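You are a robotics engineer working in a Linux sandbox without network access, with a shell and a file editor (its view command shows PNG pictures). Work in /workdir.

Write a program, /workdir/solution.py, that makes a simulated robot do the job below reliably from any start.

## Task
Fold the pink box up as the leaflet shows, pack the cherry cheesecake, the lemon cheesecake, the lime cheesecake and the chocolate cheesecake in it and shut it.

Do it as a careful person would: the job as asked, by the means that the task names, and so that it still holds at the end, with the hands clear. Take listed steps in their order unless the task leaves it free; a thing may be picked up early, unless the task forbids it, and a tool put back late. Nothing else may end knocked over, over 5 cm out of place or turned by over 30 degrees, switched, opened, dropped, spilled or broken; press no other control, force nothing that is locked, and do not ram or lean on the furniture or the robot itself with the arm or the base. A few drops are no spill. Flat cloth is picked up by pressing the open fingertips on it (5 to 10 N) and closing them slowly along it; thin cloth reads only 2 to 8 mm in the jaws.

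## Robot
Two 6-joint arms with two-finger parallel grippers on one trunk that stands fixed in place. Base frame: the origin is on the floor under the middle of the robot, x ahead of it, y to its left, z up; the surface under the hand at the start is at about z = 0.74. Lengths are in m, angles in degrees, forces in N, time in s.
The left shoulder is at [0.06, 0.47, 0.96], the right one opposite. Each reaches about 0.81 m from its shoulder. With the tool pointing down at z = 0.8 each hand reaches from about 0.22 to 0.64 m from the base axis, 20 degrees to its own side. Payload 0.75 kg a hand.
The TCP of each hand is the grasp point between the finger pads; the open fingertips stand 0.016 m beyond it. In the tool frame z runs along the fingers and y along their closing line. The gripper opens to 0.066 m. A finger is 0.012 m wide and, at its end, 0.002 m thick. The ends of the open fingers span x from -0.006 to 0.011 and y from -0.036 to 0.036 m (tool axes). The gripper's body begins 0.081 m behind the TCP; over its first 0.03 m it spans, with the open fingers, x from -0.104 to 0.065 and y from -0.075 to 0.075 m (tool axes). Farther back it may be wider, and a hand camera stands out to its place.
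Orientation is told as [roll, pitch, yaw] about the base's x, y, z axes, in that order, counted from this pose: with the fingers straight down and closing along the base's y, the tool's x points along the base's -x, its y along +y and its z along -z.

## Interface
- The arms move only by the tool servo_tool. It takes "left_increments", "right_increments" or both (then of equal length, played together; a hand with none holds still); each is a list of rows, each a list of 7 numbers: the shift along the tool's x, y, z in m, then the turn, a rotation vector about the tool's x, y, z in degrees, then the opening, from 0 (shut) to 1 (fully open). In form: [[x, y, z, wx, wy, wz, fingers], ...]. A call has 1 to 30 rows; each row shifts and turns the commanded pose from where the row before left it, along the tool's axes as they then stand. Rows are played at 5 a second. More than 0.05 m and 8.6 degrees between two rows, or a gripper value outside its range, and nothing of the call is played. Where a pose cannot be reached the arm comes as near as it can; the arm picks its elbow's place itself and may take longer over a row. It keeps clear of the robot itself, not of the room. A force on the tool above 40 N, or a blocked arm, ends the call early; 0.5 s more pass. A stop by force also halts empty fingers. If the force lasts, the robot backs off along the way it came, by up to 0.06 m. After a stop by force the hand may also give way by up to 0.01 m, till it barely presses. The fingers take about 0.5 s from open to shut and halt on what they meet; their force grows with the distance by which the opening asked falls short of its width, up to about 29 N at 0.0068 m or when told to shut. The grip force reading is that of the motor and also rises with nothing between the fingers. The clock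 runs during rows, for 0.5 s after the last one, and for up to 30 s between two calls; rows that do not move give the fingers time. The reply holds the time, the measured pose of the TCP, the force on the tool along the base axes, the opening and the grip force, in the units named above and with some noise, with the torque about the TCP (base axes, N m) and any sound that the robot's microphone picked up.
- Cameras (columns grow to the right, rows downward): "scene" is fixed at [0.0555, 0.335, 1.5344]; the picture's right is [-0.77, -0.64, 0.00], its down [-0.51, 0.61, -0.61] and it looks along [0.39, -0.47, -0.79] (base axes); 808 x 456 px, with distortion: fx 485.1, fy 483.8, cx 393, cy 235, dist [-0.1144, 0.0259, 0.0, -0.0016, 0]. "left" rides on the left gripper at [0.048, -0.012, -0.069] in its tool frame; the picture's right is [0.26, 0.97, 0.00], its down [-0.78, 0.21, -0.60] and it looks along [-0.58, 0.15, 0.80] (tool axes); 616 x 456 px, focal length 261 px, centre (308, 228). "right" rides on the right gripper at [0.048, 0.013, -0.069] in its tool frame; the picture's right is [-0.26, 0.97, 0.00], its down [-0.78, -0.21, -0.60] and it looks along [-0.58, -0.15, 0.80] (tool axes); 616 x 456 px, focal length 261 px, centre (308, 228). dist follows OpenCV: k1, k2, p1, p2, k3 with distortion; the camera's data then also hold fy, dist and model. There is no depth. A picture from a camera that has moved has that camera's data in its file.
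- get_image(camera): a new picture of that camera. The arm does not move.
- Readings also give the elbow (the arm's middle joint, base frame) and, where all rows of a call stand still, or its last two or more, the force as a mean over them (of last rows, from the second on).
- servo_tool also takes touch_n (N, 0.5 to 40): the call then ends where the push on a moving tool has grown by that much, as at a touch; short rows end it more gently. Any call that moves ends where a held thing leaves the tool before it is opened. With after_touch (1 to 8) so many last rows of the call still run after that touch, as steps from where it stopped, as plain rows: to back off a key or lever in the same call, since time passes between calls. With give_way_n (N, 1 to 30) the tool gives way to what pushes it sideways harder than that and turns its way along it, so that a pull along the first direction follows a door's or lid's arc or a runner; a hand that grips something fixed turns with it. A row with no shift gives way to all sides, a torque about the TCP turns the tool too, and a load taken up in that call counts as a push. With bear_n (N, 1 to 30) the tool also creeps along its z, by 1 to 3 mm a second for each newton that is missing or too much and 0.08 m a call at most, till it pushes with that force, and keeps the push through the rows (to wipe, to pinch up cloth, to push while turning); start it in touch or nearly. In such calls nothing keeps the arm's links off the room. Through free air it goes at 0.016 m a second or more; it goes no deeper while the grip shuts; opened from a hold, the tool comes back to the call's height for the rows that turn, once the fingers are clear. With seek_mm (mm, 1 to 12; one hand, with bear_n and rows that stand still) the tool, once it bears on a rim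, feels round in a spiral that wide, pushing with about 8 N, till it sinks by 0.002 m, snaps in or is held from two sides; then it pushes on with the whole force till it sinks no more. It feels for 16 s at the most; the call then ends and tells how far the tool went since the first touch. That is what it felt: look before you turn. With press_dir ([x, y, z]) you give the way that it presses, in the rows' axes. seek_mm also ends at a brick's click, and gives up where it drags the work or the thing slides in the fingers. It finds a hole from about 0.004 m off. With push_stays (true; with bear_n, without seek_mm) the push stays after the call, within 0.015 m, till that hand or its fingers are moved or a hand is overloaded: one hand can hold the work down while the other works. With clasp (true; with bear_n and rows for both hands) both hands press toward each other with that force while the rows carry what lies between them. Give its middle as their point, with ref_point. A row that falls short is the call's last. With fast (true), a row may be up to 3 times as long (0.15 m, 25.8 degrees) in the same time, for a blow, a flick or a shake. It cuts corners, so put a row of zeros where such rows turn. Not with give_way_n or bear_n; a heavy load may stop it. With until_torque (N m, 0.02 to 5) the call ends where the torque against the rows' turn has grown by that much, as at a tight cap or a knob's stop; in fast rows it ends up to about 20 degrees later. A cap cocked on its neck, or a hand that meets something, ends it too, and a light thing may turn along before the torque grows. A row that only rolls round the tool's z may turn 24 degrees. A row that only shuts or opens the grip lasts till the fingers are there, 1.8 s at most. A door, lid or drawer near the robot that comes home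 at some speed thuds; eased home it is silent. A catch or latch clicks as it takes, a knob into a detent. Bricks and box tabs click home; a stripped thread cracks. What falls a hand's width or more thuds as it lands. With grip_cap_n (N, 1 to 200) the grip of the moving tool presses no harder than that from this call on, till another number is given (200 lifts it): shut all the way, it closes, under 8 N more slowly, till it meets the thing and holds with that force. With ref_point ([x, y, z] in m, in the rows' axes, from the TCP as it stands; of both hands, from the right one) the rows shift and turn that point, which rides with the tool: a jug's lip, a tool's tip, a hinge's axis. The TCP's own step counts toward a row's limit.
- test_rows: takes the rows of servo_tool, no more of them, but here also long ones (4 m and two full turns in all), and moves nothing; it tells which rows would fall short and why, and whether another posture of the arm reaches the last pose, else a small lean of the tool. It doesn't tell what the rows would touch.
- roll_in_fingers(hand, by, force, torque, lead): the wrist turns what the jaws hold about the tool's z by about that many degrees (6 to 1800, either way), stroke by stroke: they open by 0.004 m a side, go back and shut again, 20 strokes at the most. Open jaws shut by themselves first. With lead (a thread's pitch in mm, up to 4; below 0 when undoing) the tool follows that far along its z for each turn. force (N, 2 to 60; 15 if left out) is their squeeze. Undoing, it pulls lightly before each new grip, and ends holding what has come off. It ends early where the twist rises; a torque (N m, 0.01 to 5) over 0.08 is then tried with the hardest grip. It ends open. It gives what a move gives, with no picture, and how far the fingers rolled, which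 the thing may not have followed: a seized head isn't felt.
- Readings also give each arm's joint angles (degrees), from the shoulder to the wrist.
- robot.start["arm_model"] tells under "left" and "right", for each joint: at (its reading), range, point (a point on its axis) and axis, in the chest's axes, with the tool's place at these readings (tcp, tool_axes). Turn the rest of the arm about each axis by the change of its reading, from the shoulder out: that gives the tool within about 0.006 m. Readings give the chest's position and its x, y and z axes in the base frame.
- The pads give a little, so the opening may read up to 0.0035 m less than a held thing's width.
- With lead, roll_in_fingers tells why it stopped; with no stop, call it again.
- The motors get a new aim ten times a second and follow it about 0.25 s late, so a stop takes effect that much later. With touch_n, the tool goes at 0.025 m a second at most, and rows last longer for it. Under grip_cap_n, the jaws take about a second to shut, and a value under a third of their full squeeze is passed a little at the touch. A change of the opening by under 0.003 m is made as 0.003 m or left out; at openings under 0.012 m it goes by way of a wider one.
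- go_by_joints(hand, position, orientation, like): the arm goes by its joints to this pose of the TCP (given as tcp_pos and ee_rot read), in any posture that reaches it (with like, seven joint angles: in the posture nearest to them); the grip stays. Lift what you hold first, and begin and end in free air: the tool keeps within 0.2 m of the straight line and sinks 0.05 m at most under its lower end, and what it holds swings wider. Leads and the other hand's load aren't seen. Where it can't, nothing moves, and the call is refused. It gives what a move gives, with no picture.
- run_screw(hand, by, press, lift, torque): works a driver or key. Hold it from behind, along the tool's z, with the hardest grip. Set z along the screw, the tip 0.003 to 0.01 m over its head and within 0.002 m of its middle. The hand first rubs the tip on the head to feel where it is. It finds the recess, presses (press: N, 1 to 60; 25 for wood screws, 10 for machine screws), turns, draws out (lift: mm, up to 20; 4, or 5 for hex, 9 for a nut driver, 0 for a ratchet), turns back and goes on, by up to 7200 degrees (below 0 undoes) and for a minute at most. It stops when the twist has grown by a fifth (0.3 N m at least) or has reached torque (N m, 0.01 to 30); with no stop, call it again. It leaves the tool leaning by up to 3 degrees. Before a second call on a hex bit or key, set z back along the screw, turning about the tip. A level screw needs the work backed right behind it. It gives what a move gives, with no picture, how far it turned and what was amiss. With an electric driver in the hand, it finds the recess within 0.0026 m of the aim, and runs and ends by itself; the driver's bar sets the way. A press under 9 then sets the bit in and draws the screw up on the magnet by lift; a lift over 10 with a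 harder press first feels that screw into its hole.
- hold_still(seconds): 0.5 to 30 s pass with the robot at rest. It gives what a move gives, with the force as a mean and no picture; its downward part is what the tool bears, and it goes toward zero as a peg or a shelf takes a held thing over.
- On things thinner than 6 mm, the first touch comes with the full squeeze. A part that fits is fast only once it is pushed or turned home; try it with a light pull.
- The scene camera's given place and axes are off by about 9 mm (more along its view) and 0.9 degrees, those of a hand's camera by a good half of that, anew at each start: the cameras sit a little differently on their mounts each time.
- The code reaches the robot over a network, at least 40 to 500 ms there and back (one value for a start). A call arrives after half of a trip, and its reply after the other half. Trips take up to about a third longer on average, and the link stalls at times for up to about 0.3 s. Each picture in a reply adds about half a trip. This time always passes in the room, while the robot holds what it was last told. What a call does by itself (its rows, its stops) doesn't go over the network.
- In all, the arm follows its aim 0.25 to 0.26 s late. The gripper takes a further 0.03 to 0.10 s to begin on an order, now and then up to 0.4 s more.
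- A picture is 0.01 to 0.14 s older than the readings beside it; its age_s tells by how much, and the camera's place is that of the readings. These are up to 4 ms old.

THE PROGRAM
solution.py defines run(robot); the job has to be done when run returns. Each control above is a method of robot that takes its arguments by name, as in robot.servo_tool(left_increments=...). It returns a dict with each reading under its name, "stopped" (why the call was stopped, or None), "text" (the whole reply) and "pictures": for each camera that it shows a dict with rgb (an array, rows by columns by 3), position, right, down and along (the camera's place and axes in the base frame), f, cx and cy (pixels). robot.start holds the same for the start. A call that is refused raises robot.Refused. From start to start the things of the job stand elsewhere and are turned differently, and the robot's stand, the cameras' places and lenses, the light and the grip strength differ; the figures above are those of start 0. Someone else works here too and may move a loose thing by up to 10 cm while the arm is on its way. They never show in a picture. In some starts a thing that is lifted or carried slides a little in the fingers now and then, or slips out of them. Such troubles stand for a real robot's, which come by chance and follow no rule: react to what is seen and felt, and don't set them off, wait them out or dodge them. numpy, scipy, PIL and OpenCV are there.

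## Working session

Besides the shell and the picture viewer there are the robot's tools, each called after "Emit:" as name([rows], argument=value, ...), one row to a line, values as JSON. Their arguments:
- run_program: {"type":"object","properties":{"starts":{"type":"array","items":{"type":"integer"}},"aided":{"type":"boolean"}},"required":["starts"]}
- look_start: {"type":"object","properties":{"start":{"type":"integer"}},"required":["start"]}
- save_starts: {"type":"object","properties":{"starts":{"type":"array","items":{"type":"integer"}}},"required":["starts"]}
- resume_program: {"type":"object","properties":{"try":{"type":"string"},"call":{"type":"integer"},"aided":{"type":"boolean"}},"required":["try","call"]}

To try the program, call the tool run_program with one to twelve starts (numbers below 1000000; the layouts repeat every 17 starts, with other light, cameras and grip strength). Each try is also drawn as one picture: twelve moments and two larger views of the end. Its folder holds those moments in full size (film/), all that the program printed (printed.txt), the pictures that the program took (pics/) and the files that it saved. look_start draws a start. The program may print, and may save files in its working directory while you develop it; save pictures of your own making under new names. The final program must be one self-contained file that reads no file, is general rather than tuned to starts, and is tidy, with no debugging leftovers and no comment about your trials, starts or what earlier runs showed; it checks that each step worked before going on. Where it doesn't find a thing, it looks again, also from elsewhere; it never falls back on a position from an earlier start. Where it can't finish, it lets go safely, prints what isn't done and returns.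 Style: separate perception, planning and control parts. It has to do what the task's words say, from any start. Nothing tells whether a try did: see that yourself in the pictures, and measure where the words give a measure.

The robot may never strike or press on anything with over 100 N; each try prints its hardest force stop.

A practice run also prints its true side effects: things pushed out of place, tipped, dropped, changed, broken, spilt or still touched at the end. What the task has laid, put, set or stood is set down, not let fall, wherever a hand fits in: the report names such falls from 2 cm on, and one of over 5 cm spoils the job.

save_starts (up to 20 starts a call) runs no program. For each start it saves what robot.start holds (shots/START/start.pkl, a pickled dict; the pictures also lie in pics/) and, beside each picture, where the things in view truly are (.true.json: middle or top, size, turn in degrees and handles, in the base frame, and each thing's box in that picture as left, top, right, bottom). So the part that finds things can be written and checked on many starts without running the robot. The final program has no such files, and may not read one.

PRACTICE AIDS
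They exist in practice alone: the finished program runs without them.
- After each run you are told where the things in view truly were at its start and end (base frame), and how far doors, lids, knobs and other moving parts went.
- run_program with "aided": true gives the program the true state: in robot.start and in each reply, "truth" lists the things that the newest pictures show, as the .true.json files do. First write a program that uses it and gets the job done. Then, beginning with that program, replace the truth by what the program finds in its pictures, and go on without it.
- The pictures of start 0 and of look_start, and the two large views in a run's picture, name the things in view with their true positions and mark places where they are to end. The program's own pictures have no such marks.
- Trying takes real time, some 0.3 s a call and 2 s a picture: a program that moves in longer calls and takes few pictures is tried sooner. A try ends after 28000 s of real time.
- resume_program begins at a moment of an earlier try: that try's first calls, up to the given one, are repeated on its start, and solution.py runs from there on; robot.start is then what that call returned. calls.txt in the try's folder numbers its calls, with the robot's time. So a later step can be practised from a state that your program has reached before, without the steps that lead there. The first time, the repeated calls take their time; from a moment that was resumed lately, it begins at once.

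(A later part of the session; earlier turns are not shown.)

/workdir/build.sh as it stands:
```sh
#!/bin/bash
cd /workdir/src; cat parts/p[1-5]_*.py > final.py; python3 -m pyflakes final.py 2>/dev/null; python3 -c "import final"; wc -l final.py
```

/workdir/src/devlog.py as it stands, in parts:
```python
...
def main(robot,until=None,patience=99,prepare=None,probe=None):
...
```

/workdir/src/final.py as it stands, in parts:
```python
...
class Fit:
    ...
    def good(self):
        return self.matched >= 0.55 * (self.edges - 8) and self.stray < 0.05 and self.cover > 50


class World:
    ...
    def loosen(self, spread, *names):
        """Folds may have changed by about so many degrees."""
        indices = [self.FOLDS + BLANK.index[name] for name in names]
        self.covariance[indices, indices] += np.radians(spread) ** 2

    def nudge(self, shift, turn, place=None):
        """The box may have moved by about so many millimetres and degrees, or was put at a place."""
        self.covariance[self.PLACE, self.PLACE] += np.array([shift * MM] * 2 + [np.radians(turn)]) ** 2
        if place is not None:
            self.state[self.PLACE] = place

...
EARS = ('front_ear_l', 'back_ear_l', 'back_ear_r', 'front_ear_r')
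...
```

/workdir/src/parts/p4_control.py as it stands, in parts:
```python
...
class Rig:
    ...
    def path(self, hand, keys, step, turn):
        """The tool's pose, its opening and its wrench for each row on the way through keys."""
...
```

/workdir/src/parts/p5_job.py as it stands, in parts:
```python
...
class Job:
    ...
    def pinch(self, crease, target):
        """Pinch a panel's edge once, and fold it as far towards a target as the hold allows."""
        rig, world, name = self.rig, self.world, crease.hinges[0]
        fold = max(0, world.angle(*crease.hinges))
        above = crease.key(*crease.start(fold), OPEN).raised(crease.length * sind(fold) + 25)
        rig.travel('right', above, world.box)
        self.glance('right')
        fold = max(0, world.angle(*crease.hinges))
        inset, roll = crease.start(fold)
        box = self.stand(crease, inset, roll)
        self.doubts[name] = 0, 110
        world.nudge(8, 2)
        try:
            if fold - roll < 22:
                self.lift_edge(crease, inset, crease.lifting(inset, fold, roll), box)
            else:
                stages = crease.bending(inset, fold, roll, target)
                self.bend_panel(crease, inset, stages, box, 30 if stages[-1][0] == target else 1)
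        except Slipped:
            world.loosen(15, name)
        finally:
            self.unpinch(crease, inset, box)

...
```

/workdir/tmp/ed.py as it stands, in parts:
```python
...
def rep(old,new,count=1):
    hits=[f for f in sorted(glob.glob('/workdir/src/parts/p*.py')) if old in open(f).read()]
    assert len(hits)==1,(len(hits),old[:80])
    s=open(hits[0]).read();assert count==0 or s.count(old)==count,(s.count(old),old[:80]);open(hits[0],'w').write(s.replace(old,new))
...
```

```bash
cd /workdir/tmp; cat ed.py; cat > e60.py <<'EOF'
from ed import *
rep("""        return self.matched >= 0.55 * (self.edges - 8) and self.stray < 0.05 and self.cover > 50
""","""        allowed = 0.1 if self.matched > 0.8 * self.edges > 40 else 0.05
        return self.matched >= 0.55 * (self.edges - 8) and self.stray < allowed and self.cover > 50
""")
rep("""        self.doubts[name] = 0, 110
        world.nudge(8, 2)
""","""        self.doubts[name] = 0, 110
        world.nudge(8, 2)
        world.loosen(1 + fold / 10, *[ear for ear in EARS if ear.endswith(name[-2:])])
""")
EOF
python3 e60.py; cd ..; ./build.sh; cat src/devlog.py; tail -5 runs/055_start4/calls.txt; cat l.sh
```

```text
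import sys,glob
def rep(old,new,count=1):
    hits=[f for f in sorted(glob.glob('/workdir/src/parts/p*.py')) if old in open(f).read()]
    assert len(hits)==1,(len(hits),old[:80])
    s=open(hits[0]).read();assert count==0 or s.count(old)==count,(s.count(old),old[:80]);open(hits[0],'w').write(s.replace(old,new))
def repdef(start,end,new):
    """replace from the line that begins with start up to (not including) end"""
    hits=[f for f in sorted(glob.glob('/workdir/src/parts/p*.py')) if start in open(f).read()]
    assert len(hits)==1,(len(hits),start)
    s=open(hits[0]).read();assert s.count(start)==1,start;a=s.index(start);b=s.index(end,a+len(start));open(hits[0],'w').write(s[:a]+new+s[b:])
2519 final.py
"""development wrapper: logs beside the final program, which itself ignores the truth"""
import os
os.environ['OMP_NUM_THREADS']='1'
import sys,pickle,glob,time,traceback,copy
import final as F
from final import *
cv2.setNumThreads(1)
try:
    import threadpoolctl;threadpoolctl.threadpool_limits(1)
except Exception:pass
SHORT={'right side':'side_r','left side':'side_l','right back ear':'back_ear_r','left back ear':'back_ear_l','right front ear':'front_ear_r','left front ear':'front_ear_l','back wall':'back','front wall':'front','inner wall':'inner','wall top':'top','lid':'lid','lid flap':'flap','right lid wing':'wing_r','left lid wing':'wing_l'}
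AB=dict(side_r='sR',side_l='sL',back_ear_r='bR',back_ear_l='bL',front_ear_r='fR',front_ear_l='fL',wing_r='wR',wing_l='wL',front='F',top='T',inner='I',back='B',lid='L',flap='P')
G=dict(t=0,calls=0,truth=[],known={},f=None)
def log(*a):
    if G['f']:print('%4.0f c%d'%(G['t'],G['calls']),*a,file=G['f'],flush=True)
def brief(o):return ' '.join(f'{AB[n]}{o[n]:.0f}' for n in AB if n in o and abs(o[n])>2.5)
def true_folds(tr):return {SHORT[t['name'][9:]]:t['now'] for t in tr if t['name'][9:] in SHORT}
def where(depth=2):
    st=[f for f in traceback.extract_stack() if f.filename.endswith('final.py')]
    st=[f for f in st if f.name not in('run','persist','move','follow','adopt','call','check','look')]
    return '.'.join(f.name for f in st[-3:])
def ints(v):return '['+' '.join('%.0f'%x for x in v)+']'
def compare(w):
    tr=G['truth'];tf=true_folds(tr);e={n:w.angle(n) for n in AB};b=[t for t in tr if t['name']=='pink box']
    s='E'+ints(w.place*[1e3,1e3,57.3])+' '+brief(e)
    if b:s+=' | T'+ints([b[0]['centre'][0]*1e3,b[0]['centre'][1]*1e3,b[0]['yaw']%360])+(' tilt%d'%b[0]['tilt'] if b[0]['tilt'] else '')
    bad={n:v for n,v in tf.items() if abs(v-e[n])>3.5}
    return s+(' OFF '+' '.join(f'{AB[n]}{v:.0f}' for n,v in bad.items()) if bad else '')
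def overlay(w,p,state=None,z=1):
    state=w.state if state is None else state
    o=np.clip(p.colour[...,::-1]*1.15,0,255).astype(np.uint8);o=cv2.resize(o,None,fx=z,fy=z)
    L=outline(p,inverse(on_table(state[w.PLACE]))@w.camera(p,state)[0],BLANK.frames(state[w.FOLDS:]))
    for uv,ou in zip(L.pixel,L.outer):cv2.circle(o,tuple(((uv+.5)*z-.5).round().astype(int).tolist()),1,(0,255,0) if ou else (255,255,0),-1)
    return o
def wrap(cls,name):
    def deco(fn):
        old=getattr(cls,name);setattr(cls,name,lambda s,*a,**k:fn(old,s,*a,**k))
    return deco
def install():
    @wrap(Rig,'call')
    def _(old,s,control,**k):
        try:r=old(s,control,**k)
        except Setback as e:log('REFUSED',e);raise
        G['calls']+=1;G['t']=r.get('t',G['t']);G['last']=r;G['lastm']=r if control!='get_image' else G.get('lastm')
        if r.get('truth') and control=='get_image':G['truth']=r['truth']
        extra=[l for l in r['text'].split('\n') if l and not l.startswith(('left_','right_','chest','t:','left joints','right joints','truth','stops so far','taken'))]
        extra=[l for l in extra if l!='taken']
        if extra:log('  !',where(),' / '.join(extra)[:260])
        return r
    @wrap(Rig,'look')
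    def _(old,s,camera):
        p=old(s,camera);p.call=G['calls'];d=dict(G['last']['pictures'][camera]);d['rgb']=cv2.imencode('.png',np.asarray(d['rgb'],np.uint8))[1];p.data=d;return p
    @wrap(Rig,'move')
    def _(old,s,*a,**k):
        try:old(s,*a,**k)
        finally:
            B=s.world.box;r=G.get('lastm') or {}
            for h in HANDS:
                if h in k and r.get(h+'_force'):log('    m',where(),h[0],'tip',ints(apply(inverse(B),apply(s.world.tool(h),TIP))*1e3),'err',ints(s.error(h)@B[:3,:3]*1e3),'F',ints(np.array(r.get(h+'_mean force',r[h+'_force']))@B[:3,:3]),'w%.1f sq%.0f'%(s.gap(h),r[h+'_grip_force']))
            if G.get('probe') and re.search(G['probe'],where()) and not sys.exc_info()[0] and not k.get('free'):
                s.call('get_image',camera='scene');log('      probe',brief(true_folds(G['truth'])))
    @wrap(World,'adopt')
    def _(old,s,fit):
        G['fit']=fit;return old(s,fit)
    def looked(old,s,pics,*a,**k):
        ps=pics if isinstance(pics,list) else [pics];before=copy.deepcopy(s);t0=time.process_time()
        ok=old(s,pics,*a,**k);f=G['fit'];n=ps[0].call
        pickle.dump((before,[(p.camera,p.call,p.joints,p.data) for p in ps],a,k,G['truth']),open(f'w{n:04d}.pkl','wb'))
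        o=overlay(s,ps[0],f.state);cv2.putText(o,f'{n} {where()[-30:]} {"" if ok else "BAD"}',(5,20),0,.6,(255,255,255),2);cv2.imwrite(f'v{n:04d}.jpg',o)
        log('  see',where(),ps[0].camera[0],'ok' if ok else 'BAD',f'{f.matched}/{f.edges} s{f.stray:.3f} c{f.cover:.0f} {time.process_time()-t0:.1f}s',compare(s));return ok
    for n in('follow','align','find_blank'):wrap(World,n)(looked)
    @wrap(World,'fit_mount')
    def _(old,s,p):
        ok=old(s,p);log('  mount',p.camera,ok,ints(s.state[s.MOUNT[p.camera]]*1e3));return ok
    @wrap(Planner,'station')
    def _(old,s,names,places,*a):
        t0=time.process_time();r=old(s,names,places,*a)
        if len(places)>1:log('  station',names,None if r[0] is None else ints(r[0]*[1e3,1e3,57.3]),'%.0f'%(r[1]*1e3),'%.1fs'%(time.process_time()-t0))
        return r
    def cakes():return ' '.join(t['name'][:3]+ints(np.array(t['centre'])*1e3)+('tilt%d'%t['tilt'] if t['tilt']>3 else '') for t in G['truth'] if t['name'].endswith('cheesecake'))
    @wrap(Job,'see_cake')
    def _(old,s,fl,*a):
        r=old(s,fl,*a);log('  cake',fl,None if r is None else ints(r*1e3),'| T',cakes());return r
    @wrap(Job,'search_cakes')
    def _(old,s,*a):
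        try:old(s,*a)
        finally:log('  cakes',' '.join(k[:3]+ints(v*1e3) for k,v in s.world.cakes.items()),'board',None if s.world.board is None else ints(s.world.board*[1e3,1e3,57.3]),'| T',cakes())
    def save(s,tag):
        r=s.rig.robot;s.rig.robot=None
        try:pickle.dump((s,G['step'],G['calls'],G['t']),open(f'job_c{G["calls"]:04d}_t{G["t"]:.1f}_{tag}.pkl','wb'))
        finally:s.rig.robot=r
    @wrap(Job,'persist')
    def _(old,s,title,action):
        G['step']=G['titles'].index(title);log('STEP',title,time.strftime('%X'),'cpu %.0f'%time.process_time());save(s,'step')
        if G.get('until') and title.startswith(G['until']):raise SystemExit
        def act():
            try:action()
            except Setback as e:log('SETBACK',title,':',e,'@',' '.join(f'{f.name}:{f.lineno}' for f in traceback.extract_tb(e.__traceback__) if f.filename.endswith('final.py'))[-150:]);G['setbacks']=G.get('setbacks',0)+1;raise
        return old(s,title,act)
    @wrap(Job,'recover')
    def _(old,s):
        save(s,'recover')
        if G.get('setbacks',0)>G.get('patience',99):raise SystemExit
        try:old(s)
        except Setback as e:log('SETBACK in recover:',e,'@',' '.join(f'{f.name}:{f.lineno}' for f in traceback.extract_tb(e.__traceback__) if f.filename.endswith('final.py'))[-150:]);G['setbacks']=G.get('setbacks',0)+1;raise
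def main(robot,until=None,patience=99,prepare=None,probe=None):
    G['probe']=probe
    G['f']=open('out.txt','w');G['until']=until;G['patience']=patience;install();F.print=lambda *a:log('PRINT',*a)
    st=robot.start;first=0;rec=False
    try:
        if st['t']>0:
            log('start t',st['t'],st['left_tcp_pos'],st['right_tcp_pos'])
            near=lambda f:abs(float(f.split('_t')[-1].split('_')[0])-st['t'])
            for f in sorted((f for f in sorted(glob.glob('/workdir/runs/*_'+os.getcwd().split('_')[-1]+'/job_*.pkl'))[::-1] if near(f)<5),key=near):
                job,first,G['calls'],G['t']=pickle.load(open(f,'rb'));rec='recover' in f
                if all(norm(job.rig.arms[h].reading[:3,3]-st[h+'_tcp_pos'])<0.003 for h in HANDS):break
            else:raise RuntimeError('no pickle')
            [a.__dict__.setdefault(k,False) for a in job.rig.arms.values() for k in('adrift','holding')];log('resumed',f);job.rig.robot=robot
        else:job=Job(robot)
        steps=job.steps();G['titles']=[t for t,_ in steps];G['step']=first
        Job.steps=(lambda old:lambda s:old(s)[first:])(Job.steps)
        for h,k in list(job.pins.items()):
            if h=='right':job.pins[h]=BASE_PINS['right'][0]
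        if prepare:prepare(job)
        if rec:job.recover()
        job.run()
    except SystemExit:log('EXIT')
    except Exception:log('CRASH',traceback.format_exc())
    log('END',time.strftime('%X'),'cpu %.0f'%time.process_time())
403 795.0 s servo_tool
404 797.5 s servo_tool
405 797.6 s get_image
406 802.7 s servo_tool
407 802.8 s get_image
#!/bin/bash
# l.sh RUN [start] : summary of all starts of a run, or the log of one
cd /workdir/runs
if [ -z "$2" ]; then for d in $(ls -d $1_* | sort -V); do echo "== $d: $(grep STEP $d/out.txt | tail -1 | cut -c1-60) // $(tail -1 $d/out.txt | cut -c1-40)"; grep -E "SETBACK|CRASH|Error|REFUSED|Not done" $d/out.txt | cut -c1-${W:-190}; done
else grep -E "${3:-.}" $1_start$2/out.txt | awk -v a=${A:-0} -v b=${B:-99999} '{c=substr($2,2)+0; if($2!~/^c[0-9]/||(c>=a&&c<=b))print}' | cut -c1-${W:-190}; fi
```

```bash
cd /workdir; sed -n 400,625p src/parts/p3_planning.py; ls runs/055_start4/*.pkl | grep job; head -3 runs/055_start4/calls.txt
```

```text
class Planner:
    """Answers what the arms can reach and what is in their way."""

    LONGEST = 0.59                           # from the shoulder to the wrist
    LEAST_SLACK = -0.012                     # what the margins can give up in need
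    STAND = (-0.3, -0.6, 0), (0.18, 0.6, 0.833)
    SIDEWAYS = 0.62                          # beyond the stand's ends there may be a wall

    def __init__(self, world):
        self.world, self.arms = world, world.arms

    def joints(self, hand, tool, near):
        """The readings at which the tool truly has a pose."""
        joints, error = self.arms[hand].kinematics.solve(tool, near + self.world.offsets(hand, near))
        if error > 2e-3:
            raise Unreachable(f'the {hand} hand cannot reach {tool[:3, 3].round(2)}')
        return joints - self.world.offsets(hand, joints)

    def posture(self, hand, tool):
        """The readings for a pose, with the forearm unrolled as far as can be."""
        found = []
        for roll in (0, -2.1, 2.1):
            try:
                found.append(self.joints(hand, tool, np.r_[self.arms[hand].joints[:3], 0, 1.2, roll]))
            except Unreachable:
                continue
            if abs(found[-1][3]) < 1.5:
                break
        if not found:
            raise Unreachable(f'the {hand} hand cannot reach {tool[:3, 3].round(2)}')
        return min(found, key=lambda joints: abs(joints[3]))

    def spare_stretch(self, hand, keys):
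        return self.LONGEST - max(norm(self.arms[hand].kinematics.stretch(k.pose)) for k in keys)

    def spare_reach(self, hand, keys):
        """What the arm has to spare on its way through keys, as a length; below 0 if too little."""
        kinematics, spare = self.arms[hand].kinematics, self.spare_stretch(hand, keys)
        if spare < self.LEAST_SLACK:
            return spare
        try:
            joints = self.posture(hand, keys[0].pose)
            for key in keys:
                joints = self.joints(hand, key.pose, joints)
                play = np.minimum(joints - kinematics.low, kinematics.high - joints).min()
                straight_wrist = abs(joints[4]) - np.radians(9)
                spare = min(spare, 0.2 * (min(play, straight_wrist) - np.radians(5)))
        except Unreachable:
            return -1
        return spare

    def room(self, points, but=None):
        """How far points keep from the robot's stand, the walls, the board and the cakes."""
        gaps = [cuboid_gap(points, *self.STAND), self.SIDEWAYS - np.abs(points[:, 1])]
        if self.world.board is not None:
            half = np.array(BOARD_SIZE) * MM * [0.5, 0.5, 1]
            gaps.append(cuboid_gap(apply(inverse(on_table(self.world.board)), points), -half, half))
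        for flavour, top in self.world.cakes.items():
            if flavour != but:
                beyond = np.c_[norm(points[:, :2] - top[:2]) - CAKE_RADIUS * MM, points[:, 2] - top[2]]
                gaps.append(norm(np.maximum(beyond, 0)) + np.minimum(beyond.max(1), 0))
        return np.min(gaps)

    def hand_points(self, hand, key):
        width = self.arms[hand].width / MM if key.width is None else key.width
        return apply(key.pose, hand_shape(hand, 2 * round(width / 2))[0])

    def slack(self, hand, keys, box, floor):
        """What is to spare, in reach and in room, for keys in a box frame; exact above a floor."""
        keys = [key.on(box) for key in keys]
        slack = self.spare_stretch(hand, keys)
        for key in keys:
            if slack > floor:
                slack = min(slack, self.room(self.hand_points(hand, key)) - 0.004)
        return min(slack, self.spare_reach(hand, keys)) if slack > floor else slack

    def choose(self, hand, options, box, enough=0.006, floor=-np.inf):
        """The index of the first list of keys with enough slack, else of the one with the most."""
        slacks = []
        for keys in options:
            slacks.append(self.slack(hand, keys, box, max([floor] + slacks)))
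            if slacks[-1] >= enough:
                break
        return int(np.argmax(slacks)), max(slacks)

    def pick(self, hand, keys):
        """The best of several keys for the box as it lies."""
        return keys[self.choose(hand, [[key] for key in keys], self.world.box)[0]]

    def station(self, names, places, enough=0.012):
        """The first place with enough slack for some stages, else the best; and its slack.

        Only places count that the box can be slid to.
        """
        def card_room(rim, place):
            return self.room(apply(on_table(place), rim)) - 0.004

        def need_slack(hand, options, place):
            return self.choose(hand, options, on_table(place), enough, best + 0.001)[1]

        def rim_of(folds):
            return BLANK.rim_points(BLANK.frames(folds))[::3]

        stages, now, rim = [STAGES[name] for name in names], self.world.place, rim_of(self.world.folds)
        tests = [functools.partial(card_room, rim_of(stage.folds)) for stage in stages]
        tests += [functools.partial(need_slack, *need) for stage in stages for need in stage.needs]
        least_room = min(card_room(rim, now) - 0.002, 0)
        best, found = self.LEAST_SLACK, None
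        for place in places:
            slack = np.inf
            for test in tests:
                slack = min(slack, test(place))
                if slack <= best + 0.001:
                    tests.insert(0, tests.pop(tests.index(test)))
                    break
            else:
                if all(card_room(rim, p) > least_room for p in np.linspace(now, place, 5)):
                    best, found = slack, place
            if best >= enough:
                break
        return found, best

    def suits(self, name):
        return self.station([name], [self.world.place], 0.002)[1] >= 0.002

    def can_slide(self, hand, key, place):
        """Whether a hand can keep a hold on the box from where it lies to a place."""
        keys = [k.on(box) for box in (self.world.box, on_table(place)) for k in (key.backed(60), key)]
        return self.slack(hand, keys, np.eye(4), self.LEAST_SLACK) > -0.004

    def places_near(self, name, turning=True):
        """Places for the box about a stage's best one, the nearest first."""
        steps = itertools.product(range(-45, 46, 15), range(-120, 37, 12),
                                  range(-21, 22, 7) if turning else [0])
        ordered = sorted(steps, key=lambda step: norm(np.multiply(step, (1, 1, 3))))
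        places = (np.array(ordered) + STAGES[name].wish) * [MM, MM, np.radians(1)]
        yaw = self.world.place[2]
        places[:, 2] = yaw + turning * ((places[:, 2] - yaw + np.pi) % (2 * np.pi) - np.pi)
        return places

    def places_ahead(self, name):
        """Places straight towards the box's front, those nearest to a stage's best one first."""
        way = -self.world.box[:3, 1] * [1, 1, 0]
        places = [self.world.place + distance * MM * way for distance in range(20, 150, 8)]
        return sorted(places, key=lambda place: norm(place[:2] / MM - STAGES[name].wish[:2]))

    def clearance(self, hand, key, frames):
        """How far a hand at a key keeps from the card, the other hand and everything else."""
        points, other = self.hand_points(hand, key), HANDS[hand == 'left']
        return min(self.room(points), points[:, 2].min() - TABLE,
                   BLANK.gap(frames, apply(inverse(self.world.box), points)).min(),
                   hand_gap(points, other, self.world.tool(other), self.arms[other].width).min())

    def crossing(self, hand, start, end, level):
        """Keys across from start to end at a level, the wrist turning the way its range allows."""
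        start, end = (key.raised(max(0, level - key.tip[2]) / MM) for key in (start, end))
        first = self.joints(hand, start.pose, self.arms[hand].aim)
        last = self.posture(hand, end.pose)
        count = int(max(np.abs(last - first).max() / 0.35, norm(end.tip - start.tip) / 0.06)) + 1
        keys, joints = [start], first
        for part in np.arange(1, count + 1) / count:
            between = first + part * (last - first)
            axes = self.arms[hand].kinematics.forward(
                between + self.world.offsets(hand, between))[:3, :3]
            tip = start.tip + part * (end.tip - start.tip)
            keys.append(Key(pose(axes, tip - axes @ TIP), end.width))
            joints = self.joints(hand, keys[-1].pose, joints)
        return keys

    def route(self, hand, start, end, lowest=0):
        """Keys up, across and down to a key, on the lowest level at which the way is clear."""
        frames = BLANK.frames(self.world.folds)
        wanted = min([0.025] + [self.clearance(hand, key, frames) - 0.002 for key in (start, end)])
        best, found = -np.inf, None
        bottom = max(min(start.tip[2], end.tip[2]), TABLE + lowest * MM)
        for level in np.arange(bottom, max(bottom + 0.01, TABLE + 0.33), 0.025):
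            try:
                keys = self.crossing(hand, start, end, level)
            except Unreachable:
                continue
            gap = np.inf
            for a, b in zip(keys, keys[1:]):
                half = Key(a.pose, b.width).shifted(*(b.tip - a.tip) / 2 / MM)
                gap = min(gap, self.clearance(hand, half, frames), self.clearance(hand, b, frames))
                if gap <= best:
                    break
            if gap > best:
                best, found = gap, keys
            if best >= wanted:
                break
        if found is None or best < min(0, wanted - 0.01):
            raise Unreachable(f'the {hand} hand has no clear way to {end.tip.round(2)}')
        return found + [end]

    def cake_grasp(self, flavour, least_tilt):
        """The tilt and the heading with which the left hand best takes a cake."""
        top, frames = self.world.cakes[flavour], BLANK.frames(self.world.folds)
        shoulder = self.arms['left'].kinematics.shoulder
        outward = np.degrees(np.arctan2(*(top - shoulder)[1::-1]))
        best, found = -0.003, None
        for turn in (0, 20, -20, 45, -45, 70, -70, 90):
            for tilt in [*range(least_tilt, 56, 3), *range(least_tilt - 6, -1, -6)]:
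                key = on_cake(top, tilt, outward + turn, OPEN)
                if self.spare_reach('left', [key, key.raised(70)]) < 0:
                    continue
                points = self.hand_points('left', key)
                gap = min(self.room(points[points[:, 2] > top[2] - 0.008], but=flavour),
                          BLANK.gap(frames, apply(inverse(self.world.box), points)).min())
                if gap > 0.003:
                    return tilt, outward + turn
                if gap > best:
                    best, found = gap, (tilt, outward + turn)
                break
        if found is None:
            raise Unreachable(f'the {flavour} cheesecake is out of reach')
        return found

    def spot_tilt(self, spot):
        """The least tilt with which the left hand reaches a spot in the box."""
        for tilt in range(0, most_tilt(spot), 2):
            key = on_cake(spot_top(spot), tilt, 90).on(self.world.box)
            if self.spare_reach('left', [key, key.raised(70)]) > 0.002:
                return tilt
        return most_tilt(spot)
runs/055_start4/job_c0307_t578.7_step.pkl
runs/055_start4/job_c0334_t642.4_step.pkl
runs/055_start4/job_c0360_t680.4_step.pkl
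runs/055_start4/job_c0407_t802.7_recover.pkl
1 2.1 s go_by_joints
2 3.3 s go_by_joints
3 3.4 s get_image
```

```bash
cd /workdir; cat > solution.py <<'EOF'
import sys;sys.path.insert(0,'/workdir/src')
import devlog
def run(robot):devlog.main(robot,patience=0,until='raise the back',probe='push_inner|press_ridge|squeeze')
EOF
```

```text
(no output)
```

Emit:
resume_program(try="051_start0", call=250, aided=true)

```text
start 0: the program ran to its end; ended at 645 s after 23 calls; force stops 0; side effects: cake box front is still touched; cake box inner is still touched; picture: runs/056_start0/film.png
truly, at the start (base frame, m): pink box middle [0.458, -0.188, 0.741], turned 162.0 degrees; cherry cheesecake middle [0.305, 0.167, 0.762], turned -110.0 degrees; pink box inside top [0.457, -0.19, 0.743], turned 162.0 degrees; lemon cheesecake middle [0.381, 0.141, 0.762], turned -60.0 degrees; lime cheesecake middle [0.456, 0.114, 0.762], turned -10.0 degrees; chocolate cheesecake middle [0.532, 0.087, 0.762], turned 40.0 degrees; cake board middle [0.418, 0.127, 0.745], turned -110.0 degrees; pink box right side middle [0.357, -0.155, 0.741], turned to -0.0 degrees (shut 90.0, open 0.0); pink box right back ear middle [0.325, -0.253, 0.741], turned to 0.0 degrees (shut 90.0, open 0.0); pink box back wall middle [0.425, -0.287, 0.741], turned to -0.0 degrees (shut 90.0, open 0.0); pink box right front ear middle [0.39, -0.055, 0.741], turned to -0.0 degrees (shut 90.0, open 0.0); pink box front wall middle [0.491, -0.09, 0.741], turned to -0.0 degrees (shut 90.0, open 0.0); pink box inner wall middle [0.508, -0.037, 0.741], turned to 0.0 degrees (shut 90.0, open 0.0); pink box right lid wing middle [0.302, -0.353, 0.741], turned to 0.0 degrees (shut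 90.0, open 0.0); pink box wall top middle [0.499, -0.063, 0.741], turned to -0.0 degrees (shut 90.0, open 0.0); pink box lid middle [0.394, -0.38, 0.741], turned to 0.0 degrees (shut 90.0, open 0.0)
truly, at the end (base frame, m): pink box middle [0.374, -0.113, 0.756], turned -148.0 degrees; lemon cheesecake middle [0.381, 0.141, 0.762], turned -60.0 degrees; lime cheesecake middle [0.456, 0.114, 0.762], turned -10.0 degrees; chocolate cheesecake middle [0.532, 0.087, 0.762], turned 40.0 degrees; pink box right front ear middle [0.293, -0.076, 0.789], turned to 89.5 degrees (shut 90.0, open 0.0); pink box front wall middle [0.334, -0.045, 0.783], turned to 88.7 degrees (shut 90.0, open 0.0); pink box inner wall middle [0.343, -0.057, 0.784], turned to 65.6 degrees (shut 90.0, open 0.0); pink box wall top middle [0.339, -0.046, 0.807], turned to 94.4 degrees (shut 90.0, open 0.0); pink box left side middle [0.445, -0.069, 0.77], turned to 89.8 degrees (shut 90.0, open 0.0); pink box right side middle [0.308, -0.155, 0.791], turned to 89.8 degrees (shut 90.0, open 0.0); pink box left back ear middle [0.463, -0.148, 0.772], turned to 89.2 degrees (shut 90.0, open 0.0); pink box right back ear middle [0.372, -0.204, 0.786], turned to 91.0 degrees (shut 90.0, open 0.0); pink box back wall middle [0.429, -0.201, 0.755], turned to 2.0 degrees (shut 90.0, open 0.0); cake board middle [0.418, 0.127, 0.745], turned -110.0 degrees; pink box lid middle [0.482, -0.284, 0.756], turned to 0.2 degrees (shut 90.0, open 0.0); pink box left lid wing middle [0.564, -0.236, 0.744], turned to 1.1 degrees (shut 90.0, open 0.0)
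truly, parts that move: pink box right side turns from 90 (shut) to 0 (open) degrees: -0 at the start, -0 to 90 on the way, 89.8 at the end; pink box right back ear turns from 90 (shut) to 0 (open) degrees: 0 at the start, 0 to 91.1 on the way, 91 at the end; pink box back wall turns from 90 (shut) to 0 (open) degrees: -0 at the start, -0 to 2 on the way, 2 at the end; pink box right front ear turns from 90 (shut) to 0 (open) degrees: -0 at the start, -0 to 95.2 on the way, 89.5 at the end; pink box front wall turns from 90 (shut) to 0 (open) degrees: -0 at the start, -0 to 90.6 on the way, 88.7 at the end; pink box inner wall turns from 90 (shut) to 0 (open) degrees: 0 at the start, 0 to 68.3 on the way, 65.6 at the end; pink box right lid wing turns from 90 (shut) to 0 (open) degrees: 0 at the start, 0 to 0.1 on the way, 0.1 at the end; pink box wall top turns from 90 (shut) to 0 (open) degrees: -0 at the start, -0 to 97.5 on the way, 94.4 at the end
```

```bash
cd /workdir; ./l.sh 056 0 | tail -45
```

```text
   0 c0 start t 587.2 [0.3554, -0.0616, 0.9336] [0.3605, -0.2122, 0.7545]
 587 c250 resumed /workdir/runs/054_start0/job_c0250_t586.8_step.pkl
 587 c250 STEP roll the inner wall over the ears 08:23:38 cpu 1
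 592 c251     m roll_front.travel l tip [30 -197 67] err [0 -2 -3] F [-3 4 -3] w50.0 sq0
 592 c252   see roll_front.glance l ok 73/89 s0.000 c1727 0.2s E[360 -200 183] sR85 sL84 bR90 bL93 fR89 fL88 F41 I23 | T[364 -201 184] OFF I4 T18
 595 c253     m roll_front.approach l tip [29 -163 53] err [-1 -0 -1] F [2 -4 3] w50.0 sq0
 602 c254     m roll_front l tip [30 -64 47] err [0 3 2] F [1 -3 6] w56.4 sq1
 605 c255     m roll_front l tip [28 -119 66] err [-2 1 -4] F [-3 5 -3] w55.8 sq0
 609 c256     m roll_front l tip [30 -75 45] err [0 3 4] F [1 -3 8] w53.6 sq2
 612 c257     m roll_front l tip [28 -70 23] err [-2 -1 -1] F [4 -13 13] w24.5 sq5
 615 c258     m roll_front.release r tip [1 10 88] err [0 3 -2] F [-1 -0 -3] w50.0 sq0
 615 c258   station ['lock'] [356 -116 183] 41 0.1s
 619 c259     m roll_front.draw_in l tip [29 -154 26] err [-1 3 4] F [-4 7 0] w17.9 sq16
 621 c260     m roll_front.lock.squeeze_wall l tip [28 -72 26] err [-2 4 6] F [3 -6 5] w17.3 sq30
 621 c261       probe sR90 sL90 bR91 bL89 fR90 F89 T96 I64
 631 c263     m lock.push_inner_wall.travel r tip [-39 -6 96] err [-0 0 -1] F [4 2 1] w0.0 sq23
 634 c264     m lock.push_inner_wall.approach r tip [-37 -50 17] err [1 -1 -1] F [4 3 2] w0.0 sq23
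 636 c265     m roll_front.lock.push_inner_wall r tip [-41 -52 16] err [-3 3 -1] F [3 9 4] w0.0 sq22
 636 c266       probe sR90 sL90 bR91 bL89 fR90 F89 T93 I68
 639 c267     m roll_front.lock.push_inner_wall l tip [31 -67 20] err [1 1 -5] F [-5 6 -1] w26.4 sq2
 639 c267     m roll_front.lock.push_inner_wall r tip [-38 -62 18] err [0 -4 2] F [4 4 2] w0.0 sq23
 639 c268       probe sR90 sL90 bR91 bL89 fR90 F89 T92 I64
 641 c269   ! lock.push_inner_wall.play right hand out of reach, approached as far as the arm can: row 4 (row 4: the arm would meet the other arm; short by 0.004 m and 0.0 degrees)
 641 c269 REFUSED go_by_joints was refused: it found no way there; nothing moved
 643 c270 REFUSED go_by_joints was refused: it found no way there; nothing moved
 645 c271     m roll_front.lock.push_inner_wall l tip [43 -51 41] err [0 8 19] F [0 1 -4] w28.6 sq10
 645 c271     m roll_front.lock.push_inner_wall r tip [-43 -76 28] err [-9 -2 5] F [-1 8 1] w0.0 sq22
 645 c271 SETBACK roll the inner wall over the ears : right hand out of reach, approached as far as the arm can: row 4 (row 4: the arm would meet the other arm; short by 0.004 m and 0.0 degr
 645 c271 PRINT roll the inner wall over the ears: right hand out of reach, approached as far as the arm can: row 4 (row 4: the arm would meet the other arm; short by 0.004 m and 0.0 degrees
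 645 c271 EXIT
 645 c271 END 08:25:30 cpu 2
```

View /workdir/runs/056_start0/film.png

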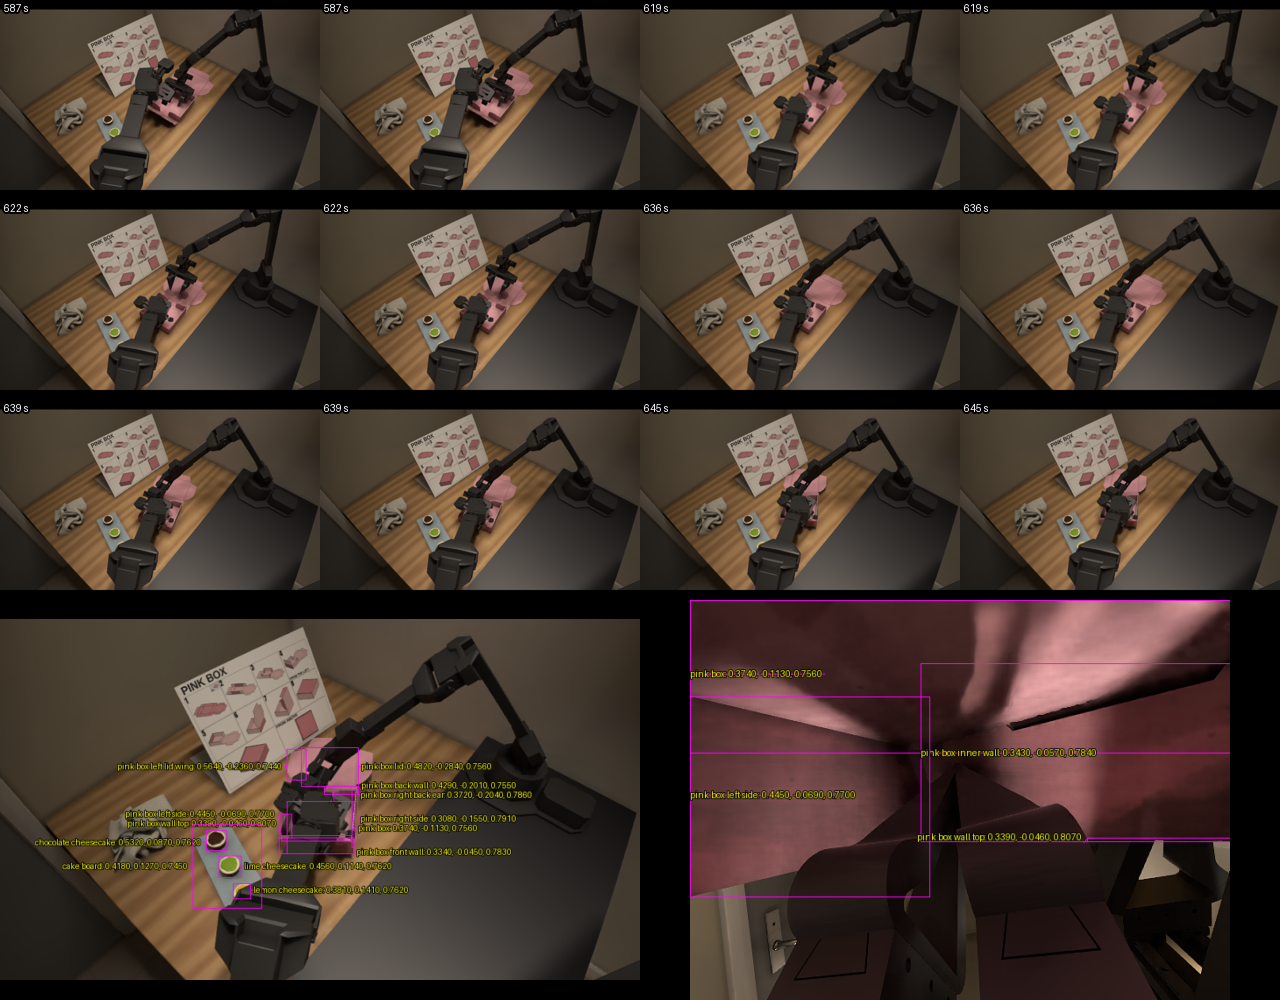

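```bash
cd /workdir; cat tmp/g1.py; sed -n 1,347p src/parts/p1_models.py | grep -n "" | sed -n 95,347p | cut -d: -f2-
```

```text
import sys;sys.path.insert(0,'/workdir/src')
from final import *
def gap(l,r):
    pl=apply(l.pose,hand_shape('left',round(l.width))[0]);pr=apply(r.pose,hand_shape('right',round(r.width))[0])
    a=hand_gap(pl,'right',r.pose,r.width*MM);b=hand_gap(pr,'left',l.pose,l.width*MM)
    fr=BLANK.frames(BLANK.folds(side_l=88,side_r=88,front=90,top=80,inner=100,**dict.fromkeys(EARS,90)))
    far=norm(pr-r.tip)>0.03
    c=BLANK.gap(fr,pr[far])
    return 'hands %.0f at %s / %.0f at %s; card %.0f at %s low %.0f'%(a.min()*1e3,(pl[a.argmin()]*1e3).round(),b.min()*1e3,(pr[b.argmin()]*1e3).round(),c.min()*1e3,(pr[far][c.argmin()]*1e3).round(),pr[far][:,2].min()*1e3)
L=on_wall(20,9,8,ASIDE)
for z in (75,62,53):print(z,gap(L,on_ridge(-76,z)))
for y,z in((-10,100),(-30,85),(-52,70),(-53,50),(-54,22),(-70,21)):print(y,z,gap(backing_wall(0),on_inner_wall(y,z)),'|',gap(L,on_inner_wall(y,z))[:9])
    rotation = rot(turn)
    return pose(rotation, point - rotation @ point)


def on_table(place):
    """The pose of a thing that lies on the table at (x, y, yaw)."""
    return pose(rot(UP * place[2]), (place[0], place[1], TABLE))


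def inverse(frame):
    return pose(frame[:3, :3].T, -frame[:3, :3].T @ frame[:3, 3])


def apply(frame, points):
    return np.asarray(points, float) @ frame[:3, :3].T + frame[:3, 3]


def axes_pose(axes, position):
    """The pose with these three axes, made exactly orthogonal."""
    u, _, v = np.linalg.svd(np.array(axes, float).T)
    return pose(u @ v, position)


def cuboid(xs, ys, zs):
    return np.array(list(itertools.product(xs, ys, zs)), float) * MM


def cuboid_gap(points, low, high):
    """Signed distance of points from an upright cuboid."""
    beyond = np.maximum(np.asarray(low) - points, points - np.asarray(high))
    return norm(np.maximum(beyond, 0)) + np.minimum(beyond.max(-1), 0)


class Kinematics:
    """Forward and inverse kinematics of an arm's six joints, in the base frame."""

    JOINTS = [0, 1, 3, 4, 5, 6]              # the third of the seven readings is fixed

    def __init__(self, start, hand):
        model = start['arm_model'][hand]
        chest = axes_pose(np.round(start['chest axes'], 2), np.round(start['chest position'], 3))
        self.home = np.radians(model['at'])[self.JOINTS]
        self.low, self.high = np.radians(model['range'])[self.JOINTS].T
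        self.points = apply(chest, np.array(model['point'])[self.JOINTS])
        self.axes = unit(np.array(model['axis'])[self.JOINTS]) @ chest[:3, :3].T
        self.tool = chest @ axes_pose(model['tool_axes'], model['tcp'])
        self.shoulder, self.wrist = self.points[1], apply(inverse(self.tool), self.points[4])

    def links(self, joints):
        """The tool's pose, and each joint's axis and a point on it."""
        frame, axes, points = np.eye(4), [], []
        for axis, point, turn in zip(self.axes, self.points, joints - self.home):
            axes.append(frame[:3, :3] @ axis)
            points.append(frame[:3, :3] @ point + frame[:3, 3])
            frame = frame @ hinged(point, axis * turn)
        return frame @ self.tool, np.array(axes), np.array(points)

    def forward(self, joints):
        return self.links(joints)[0]

    def jacobian(self, joints):
        """The tool's pose and its change with the joints."""
        tool, axes, points = self.links(joints)
        return tool, np.vstack([np.cross(axes, tool[:3, 3] - points).T, axes.T])

    def stretch(self, tool):
        """The vector from the shoulder to the wrist for a tool pose."""
        return apply(tool, self.wrist) - self.shoulder

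    def solve(self, target, joints):
        """The joints nearest to the given ones for a tool pose, and the error that is left."""
        for _ in range(40):
            tool, jacobian = self.jacobian(joints)
            error = np.r_[target[:3, 3] - tool[:3, 3], rotvec(target[:3, :3] @ tool[:3, :3].T)]
            if np.abs(error).max() < 1e-6:
                break
            step = np.linalg.solve(jacobian.T @ jacobian + 1e-6 * np.eye(6), jacobian.T @ error)
            step *= min(1, 0.3 / np.abs(step).max())
            joints = np.clip(joints + step, self.low, self.high)
        return joints, np.abs(error).max()


def hand_parts(hand, width):
    """Corners of the convex pieces of a gripper in its tool frame; the four finger pieces first."""
    knuckle = cuboid((-24, 29), (5, 25), [-44])
    blade = np.vstack([cuboid((-2.4, 7.4), (0, BLADE), [16]), knuckle])
    heel = np.vstack([knuckle, cuboid((-20, 25), (5, 34), [-80])])
    fingers = [(piece + [0, width / 2, 0]) * [1, side, 1]
               for piece in (blade, heel) for side in (1, -1)]
    lens = 13 if hand == 'right' else -13
    return fingers + [cuboid((-24, 28), (-75, 75), (-81, -118)),
                      cuboid((40, 65), (lens - 11, lens + 11), (-66, -88)),
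                      cuboid((-108, -55), (-23, 23), (-95, -150)),
                      cuboid((-36, 26), (-26, 26), (-118, -215))]


@functools.lru_cache(maxsize=None)
def hand_shape(hand, millimetres):
    """Points along a gripper's edges, and the face planes of each of its pieces."""
    points, faces = [], []
    for corners in hand_parts(hand, millimetres * MM):
        hull = ConvexHull(corners)
        faces.append(np.unique(hull.equations.round(6), axis=0))
        edges = {pair for face in hull.simplices for pair in itertools.combinations(sorted(face), 2)}
        for a, b in edges:
            count = int(norm(corners[a] - corners[b]) / 0.014) + 2
            points.append(np.linspace(corners[a], corners[b], count))
    return np.unique(np.vstack(points).round(5), axis=0), faces


def hand_gap(points, hand, tool, width):
    """Distance of points from a gripper."""
    local = apply(inverse(tool), points)
    faces = hand_shape(hand, round(width / MM))[1]
    return np.min([(local @ planes[:, :3].T + planes[:, 3]).max(1) for planes in faces], axis=0)


Panel = namedtuple('Panel', 'parent hinge axis pieces')
Piece = namedtuple('Piece', 'panel normals limits corners')


def blank_panels():
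    """The flat blank: each panel's parent, its hinge and its convex pieces."""
    def both_halves(half):
        return half + [(-x, y) for x, y in half[::-1]]

    def band(*half):
        return [both_halves(list(half))]

    tabs = [[(s * 29, -182.5), (s * 30, -185.7), (s * 60, -185.7), (s * 61, -182.5)]
            for s in (1, -1)]
    panels = {
        'base': Panel(None, (0, 0), (0, 0), band((81.5, -79), (81.5, 79))),
        'front': Panel('base', (0, -79), (-1, 0), band((83, -128.3), (83, -79))),
        'top': Panel('front', (0, -128.3), (-1, 0), band((79.5, -134.8), (79.5, -128.3))),
        'inner': Panel('top', (0, -134.8), (-1, 0), band((76.5, -182.5), (79.5, -134.8)) + tabs),
        'back': Panel('base', (0, 79), (1, 0), band((81.5, 79), (81.5, 128.3))),
        'lid': Panel('back', (0, 128.3), (1, 0), band((77.1, 128.3), (77.1, 276.2))),
        'flap': Panel('lid', (0, 276.2), (1, 0), band((72, 276.2), (60.5, 317))),
    }
    wall = [(81.5, -75.75), (130.7, -75.75), (130.7, 75.75), (81.5, 75.75)]
    front_ear = [(85, -75.75), (85, -135.5), (119, -135.5), (129, -116), (129, -75.75)]
    back_ear = [(85, 75.75), (129, 75.75), (129, 114), (119, 133), (85, 133)]
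    wing = [(77.1, 135.5), (85, 137), (92, 142), (103, 154), (117.5, 181), (117.5, 254),
            (77.1, 269.5)]
    for s, end in ((1, '_r'), (-1, '_l')):
        side = 'side' + end
        panels[side] = Panel('base', (s * 81.5, 0), (0, -s), [np.multiply(wall, (s, 1))])
        panels['front_ear' + end] = Panel(side, (0, -75.75), (-1, 0),
                                          [np.multiply(front_ear, (s, 1))])
        panels['back_ear' + end] = Panel(side, (0, 75.75), (1, 0), [np.multiply(back_ear, (s, 1))])
        panels['wing' + end] = Panel('lid', (s * 77.1, 0), (0, -s), [np.multiply(wing, (s, 1))])
    return panels


class Blank:
    """The card as rigid panels on hinges. Its folds are a vector of angles, one for each panel."""

    SLOTS = [[(s * 26.5, -75), (s * 63, -75), (s * 63, -70), (s * 26.5, -70)] for s in (1, -1)]

    def __init__(self):
        self.panels = blank_panels()
        self.index = {name: i for i, name in enumerate(self.panels)}
        self.count = len(self.panels)
        self.carried_by = np.zeros((self.count, self.count))
        self.pieces, rim = [], []
        for i, panel in enumerate(self.panels.values()):
            if panel.parent:
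                self.carried_by[i] = self.carried_by[self.index[panel.parent]]
                self.carried_by[i, i] = 1
            for polygon in panel.pieces:
                corners, outward, rows = self.border(i, polygon, hole=False)
                limits = np.r_[dot(outward[:, :2], corners), CARD * MM, 0]
                self.pieces.append(Piece(i, np.vstack([outward, UP, -UP]), limits, corners))
                rim += rows
        for slot in self.SLOTS:
            rim += self.border(0, slot, hole=True)[2]
        self.rim = [np.array(column) for column in zip(*rim)]
        beside = self.rim[1] * [1, 1, 0] + self.rim[3] * 0.2 * MM + UP * CARD / 2 * MM
        self.is_cut = self.gap(self.frames(self.folds()), beside) > 0

    @staticmethod
    def border(panel, polygon, hole):
        """A polygon's corners, its edges' normals, and samples along the edges of both faces."""
        corners = np.array(polygon, float) * MM
        following = np.roll(corners, -1, axis=0)
        if np.sum(corners[:, 0] * following[:, 1] - corners[:, 1] * following[:, 0]) < 0:
            corners = corners[::-1]
        edges = np.pad(np.roll(corners, -1, axis=0) - corners, ((0, 0), (0, 1)))
        outward = np.cross(unit(edges), UP)
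        rows = []
        for corner, edge, out in zip(corners, edges, outward):
            count = max(1, int(norm(edge) / 0.004))
            for part, (height, face) in itertools.product(range(count), ((0, -1), (CARD * MM, 1))):
                point = np.r_[corner, height] + edge * (part + 0.5) / count
                rows.append((panel, point, unit(edge), -out if hole else out, face, hole))
        return corners, outward, rows

    def folds(self, start=None, **degrees):
        """A vector of folds: flat, or as given, with the named ones changed."""
        folds = np.zeros(self.count) if start is None else start.copy()
        for name, angle in degrees.items():
            folds[self.index[name]] = np.radians(angle)
        return folds

    def frames(self, folds):
        """The motion of each panel from where it lies flat, in the box frame."""
        frames = [np.eye(4)]
        for panel, fold in list(zip(self.panels.values(), folds))[1:]:
            turn = hinged(np.r_[panel.hinge, CARD / 2] * MM, np.r_[panel.axis, 0] * fold)
            frames.append(frames[self.index[panel.parent]] @ turn)
        return np.array(frames)

    def hinges(self, frames):
        """A point on each hinge, and its axis."""
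        points = [apply(frame, np.r_[panel.hinge, CARD / 2] * MM)
                  for frame, panel in zip(frames, self.panels.values())]
        axes = [frame[:3, :2] @ panel.axis for frame, panel in zip(frames, self.panels.values())]
        return np.array(points), np.array(axes)

    def frame(self, name, start=None, **degrees):
        return self.frames(self.folds(start, **degrees))[self.index[name]]

    def rim_points(self, frames):
        panel, point = self.rim[:2]
        return np.einsum('nij,nj->ni', frames[panel, :3, :3], point) + frames[panel, :3, 3]

    def cast(self, frames, eye, rays):
        """How many ray lengths from the eye each ray first meets card (inf for never)."""
        depth = np.full(len(rays), np.inf)
        for piece in self.pieces:
            normals = piece.normals @ frames[piece.panel, :3, :3].T
            slope = rays @ normals.T
            slope[np.abs(slope) < 1e-12] = 1e-12
            crossing = (piece.limits - normals @ (eye - frames[piece.panel, :3, 3])) / slope
            enters = np.where(slope < 0, crossing, 0).max(1)
            leaves = np.where(slope > 0, crossing, np.inf).min(1)
            depth = np.where((enters < leaves) & (enters < depth), enters, depth)
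        return depth

    def gap(self, frames, points):
        """Distance of points in the box frame from the card."""
        return np.min([(apply(inverse(frames[piece.panel]), points) @ piece.normals.T
                        - piece.limits).max(1) for piece in self.pieces], axis=0)


BLANK = Blank()
SET = 0.6                                    # the share of a fold, past 12 degrees, that stays


def rest_angle(folded, held=0):
    """The angle to which a crease springs back after it was folded so far for so many seconds."""
    return max(0, (SET + 0.06 * min(1, held / 30) ** 0.6) * (folded - 12))
```

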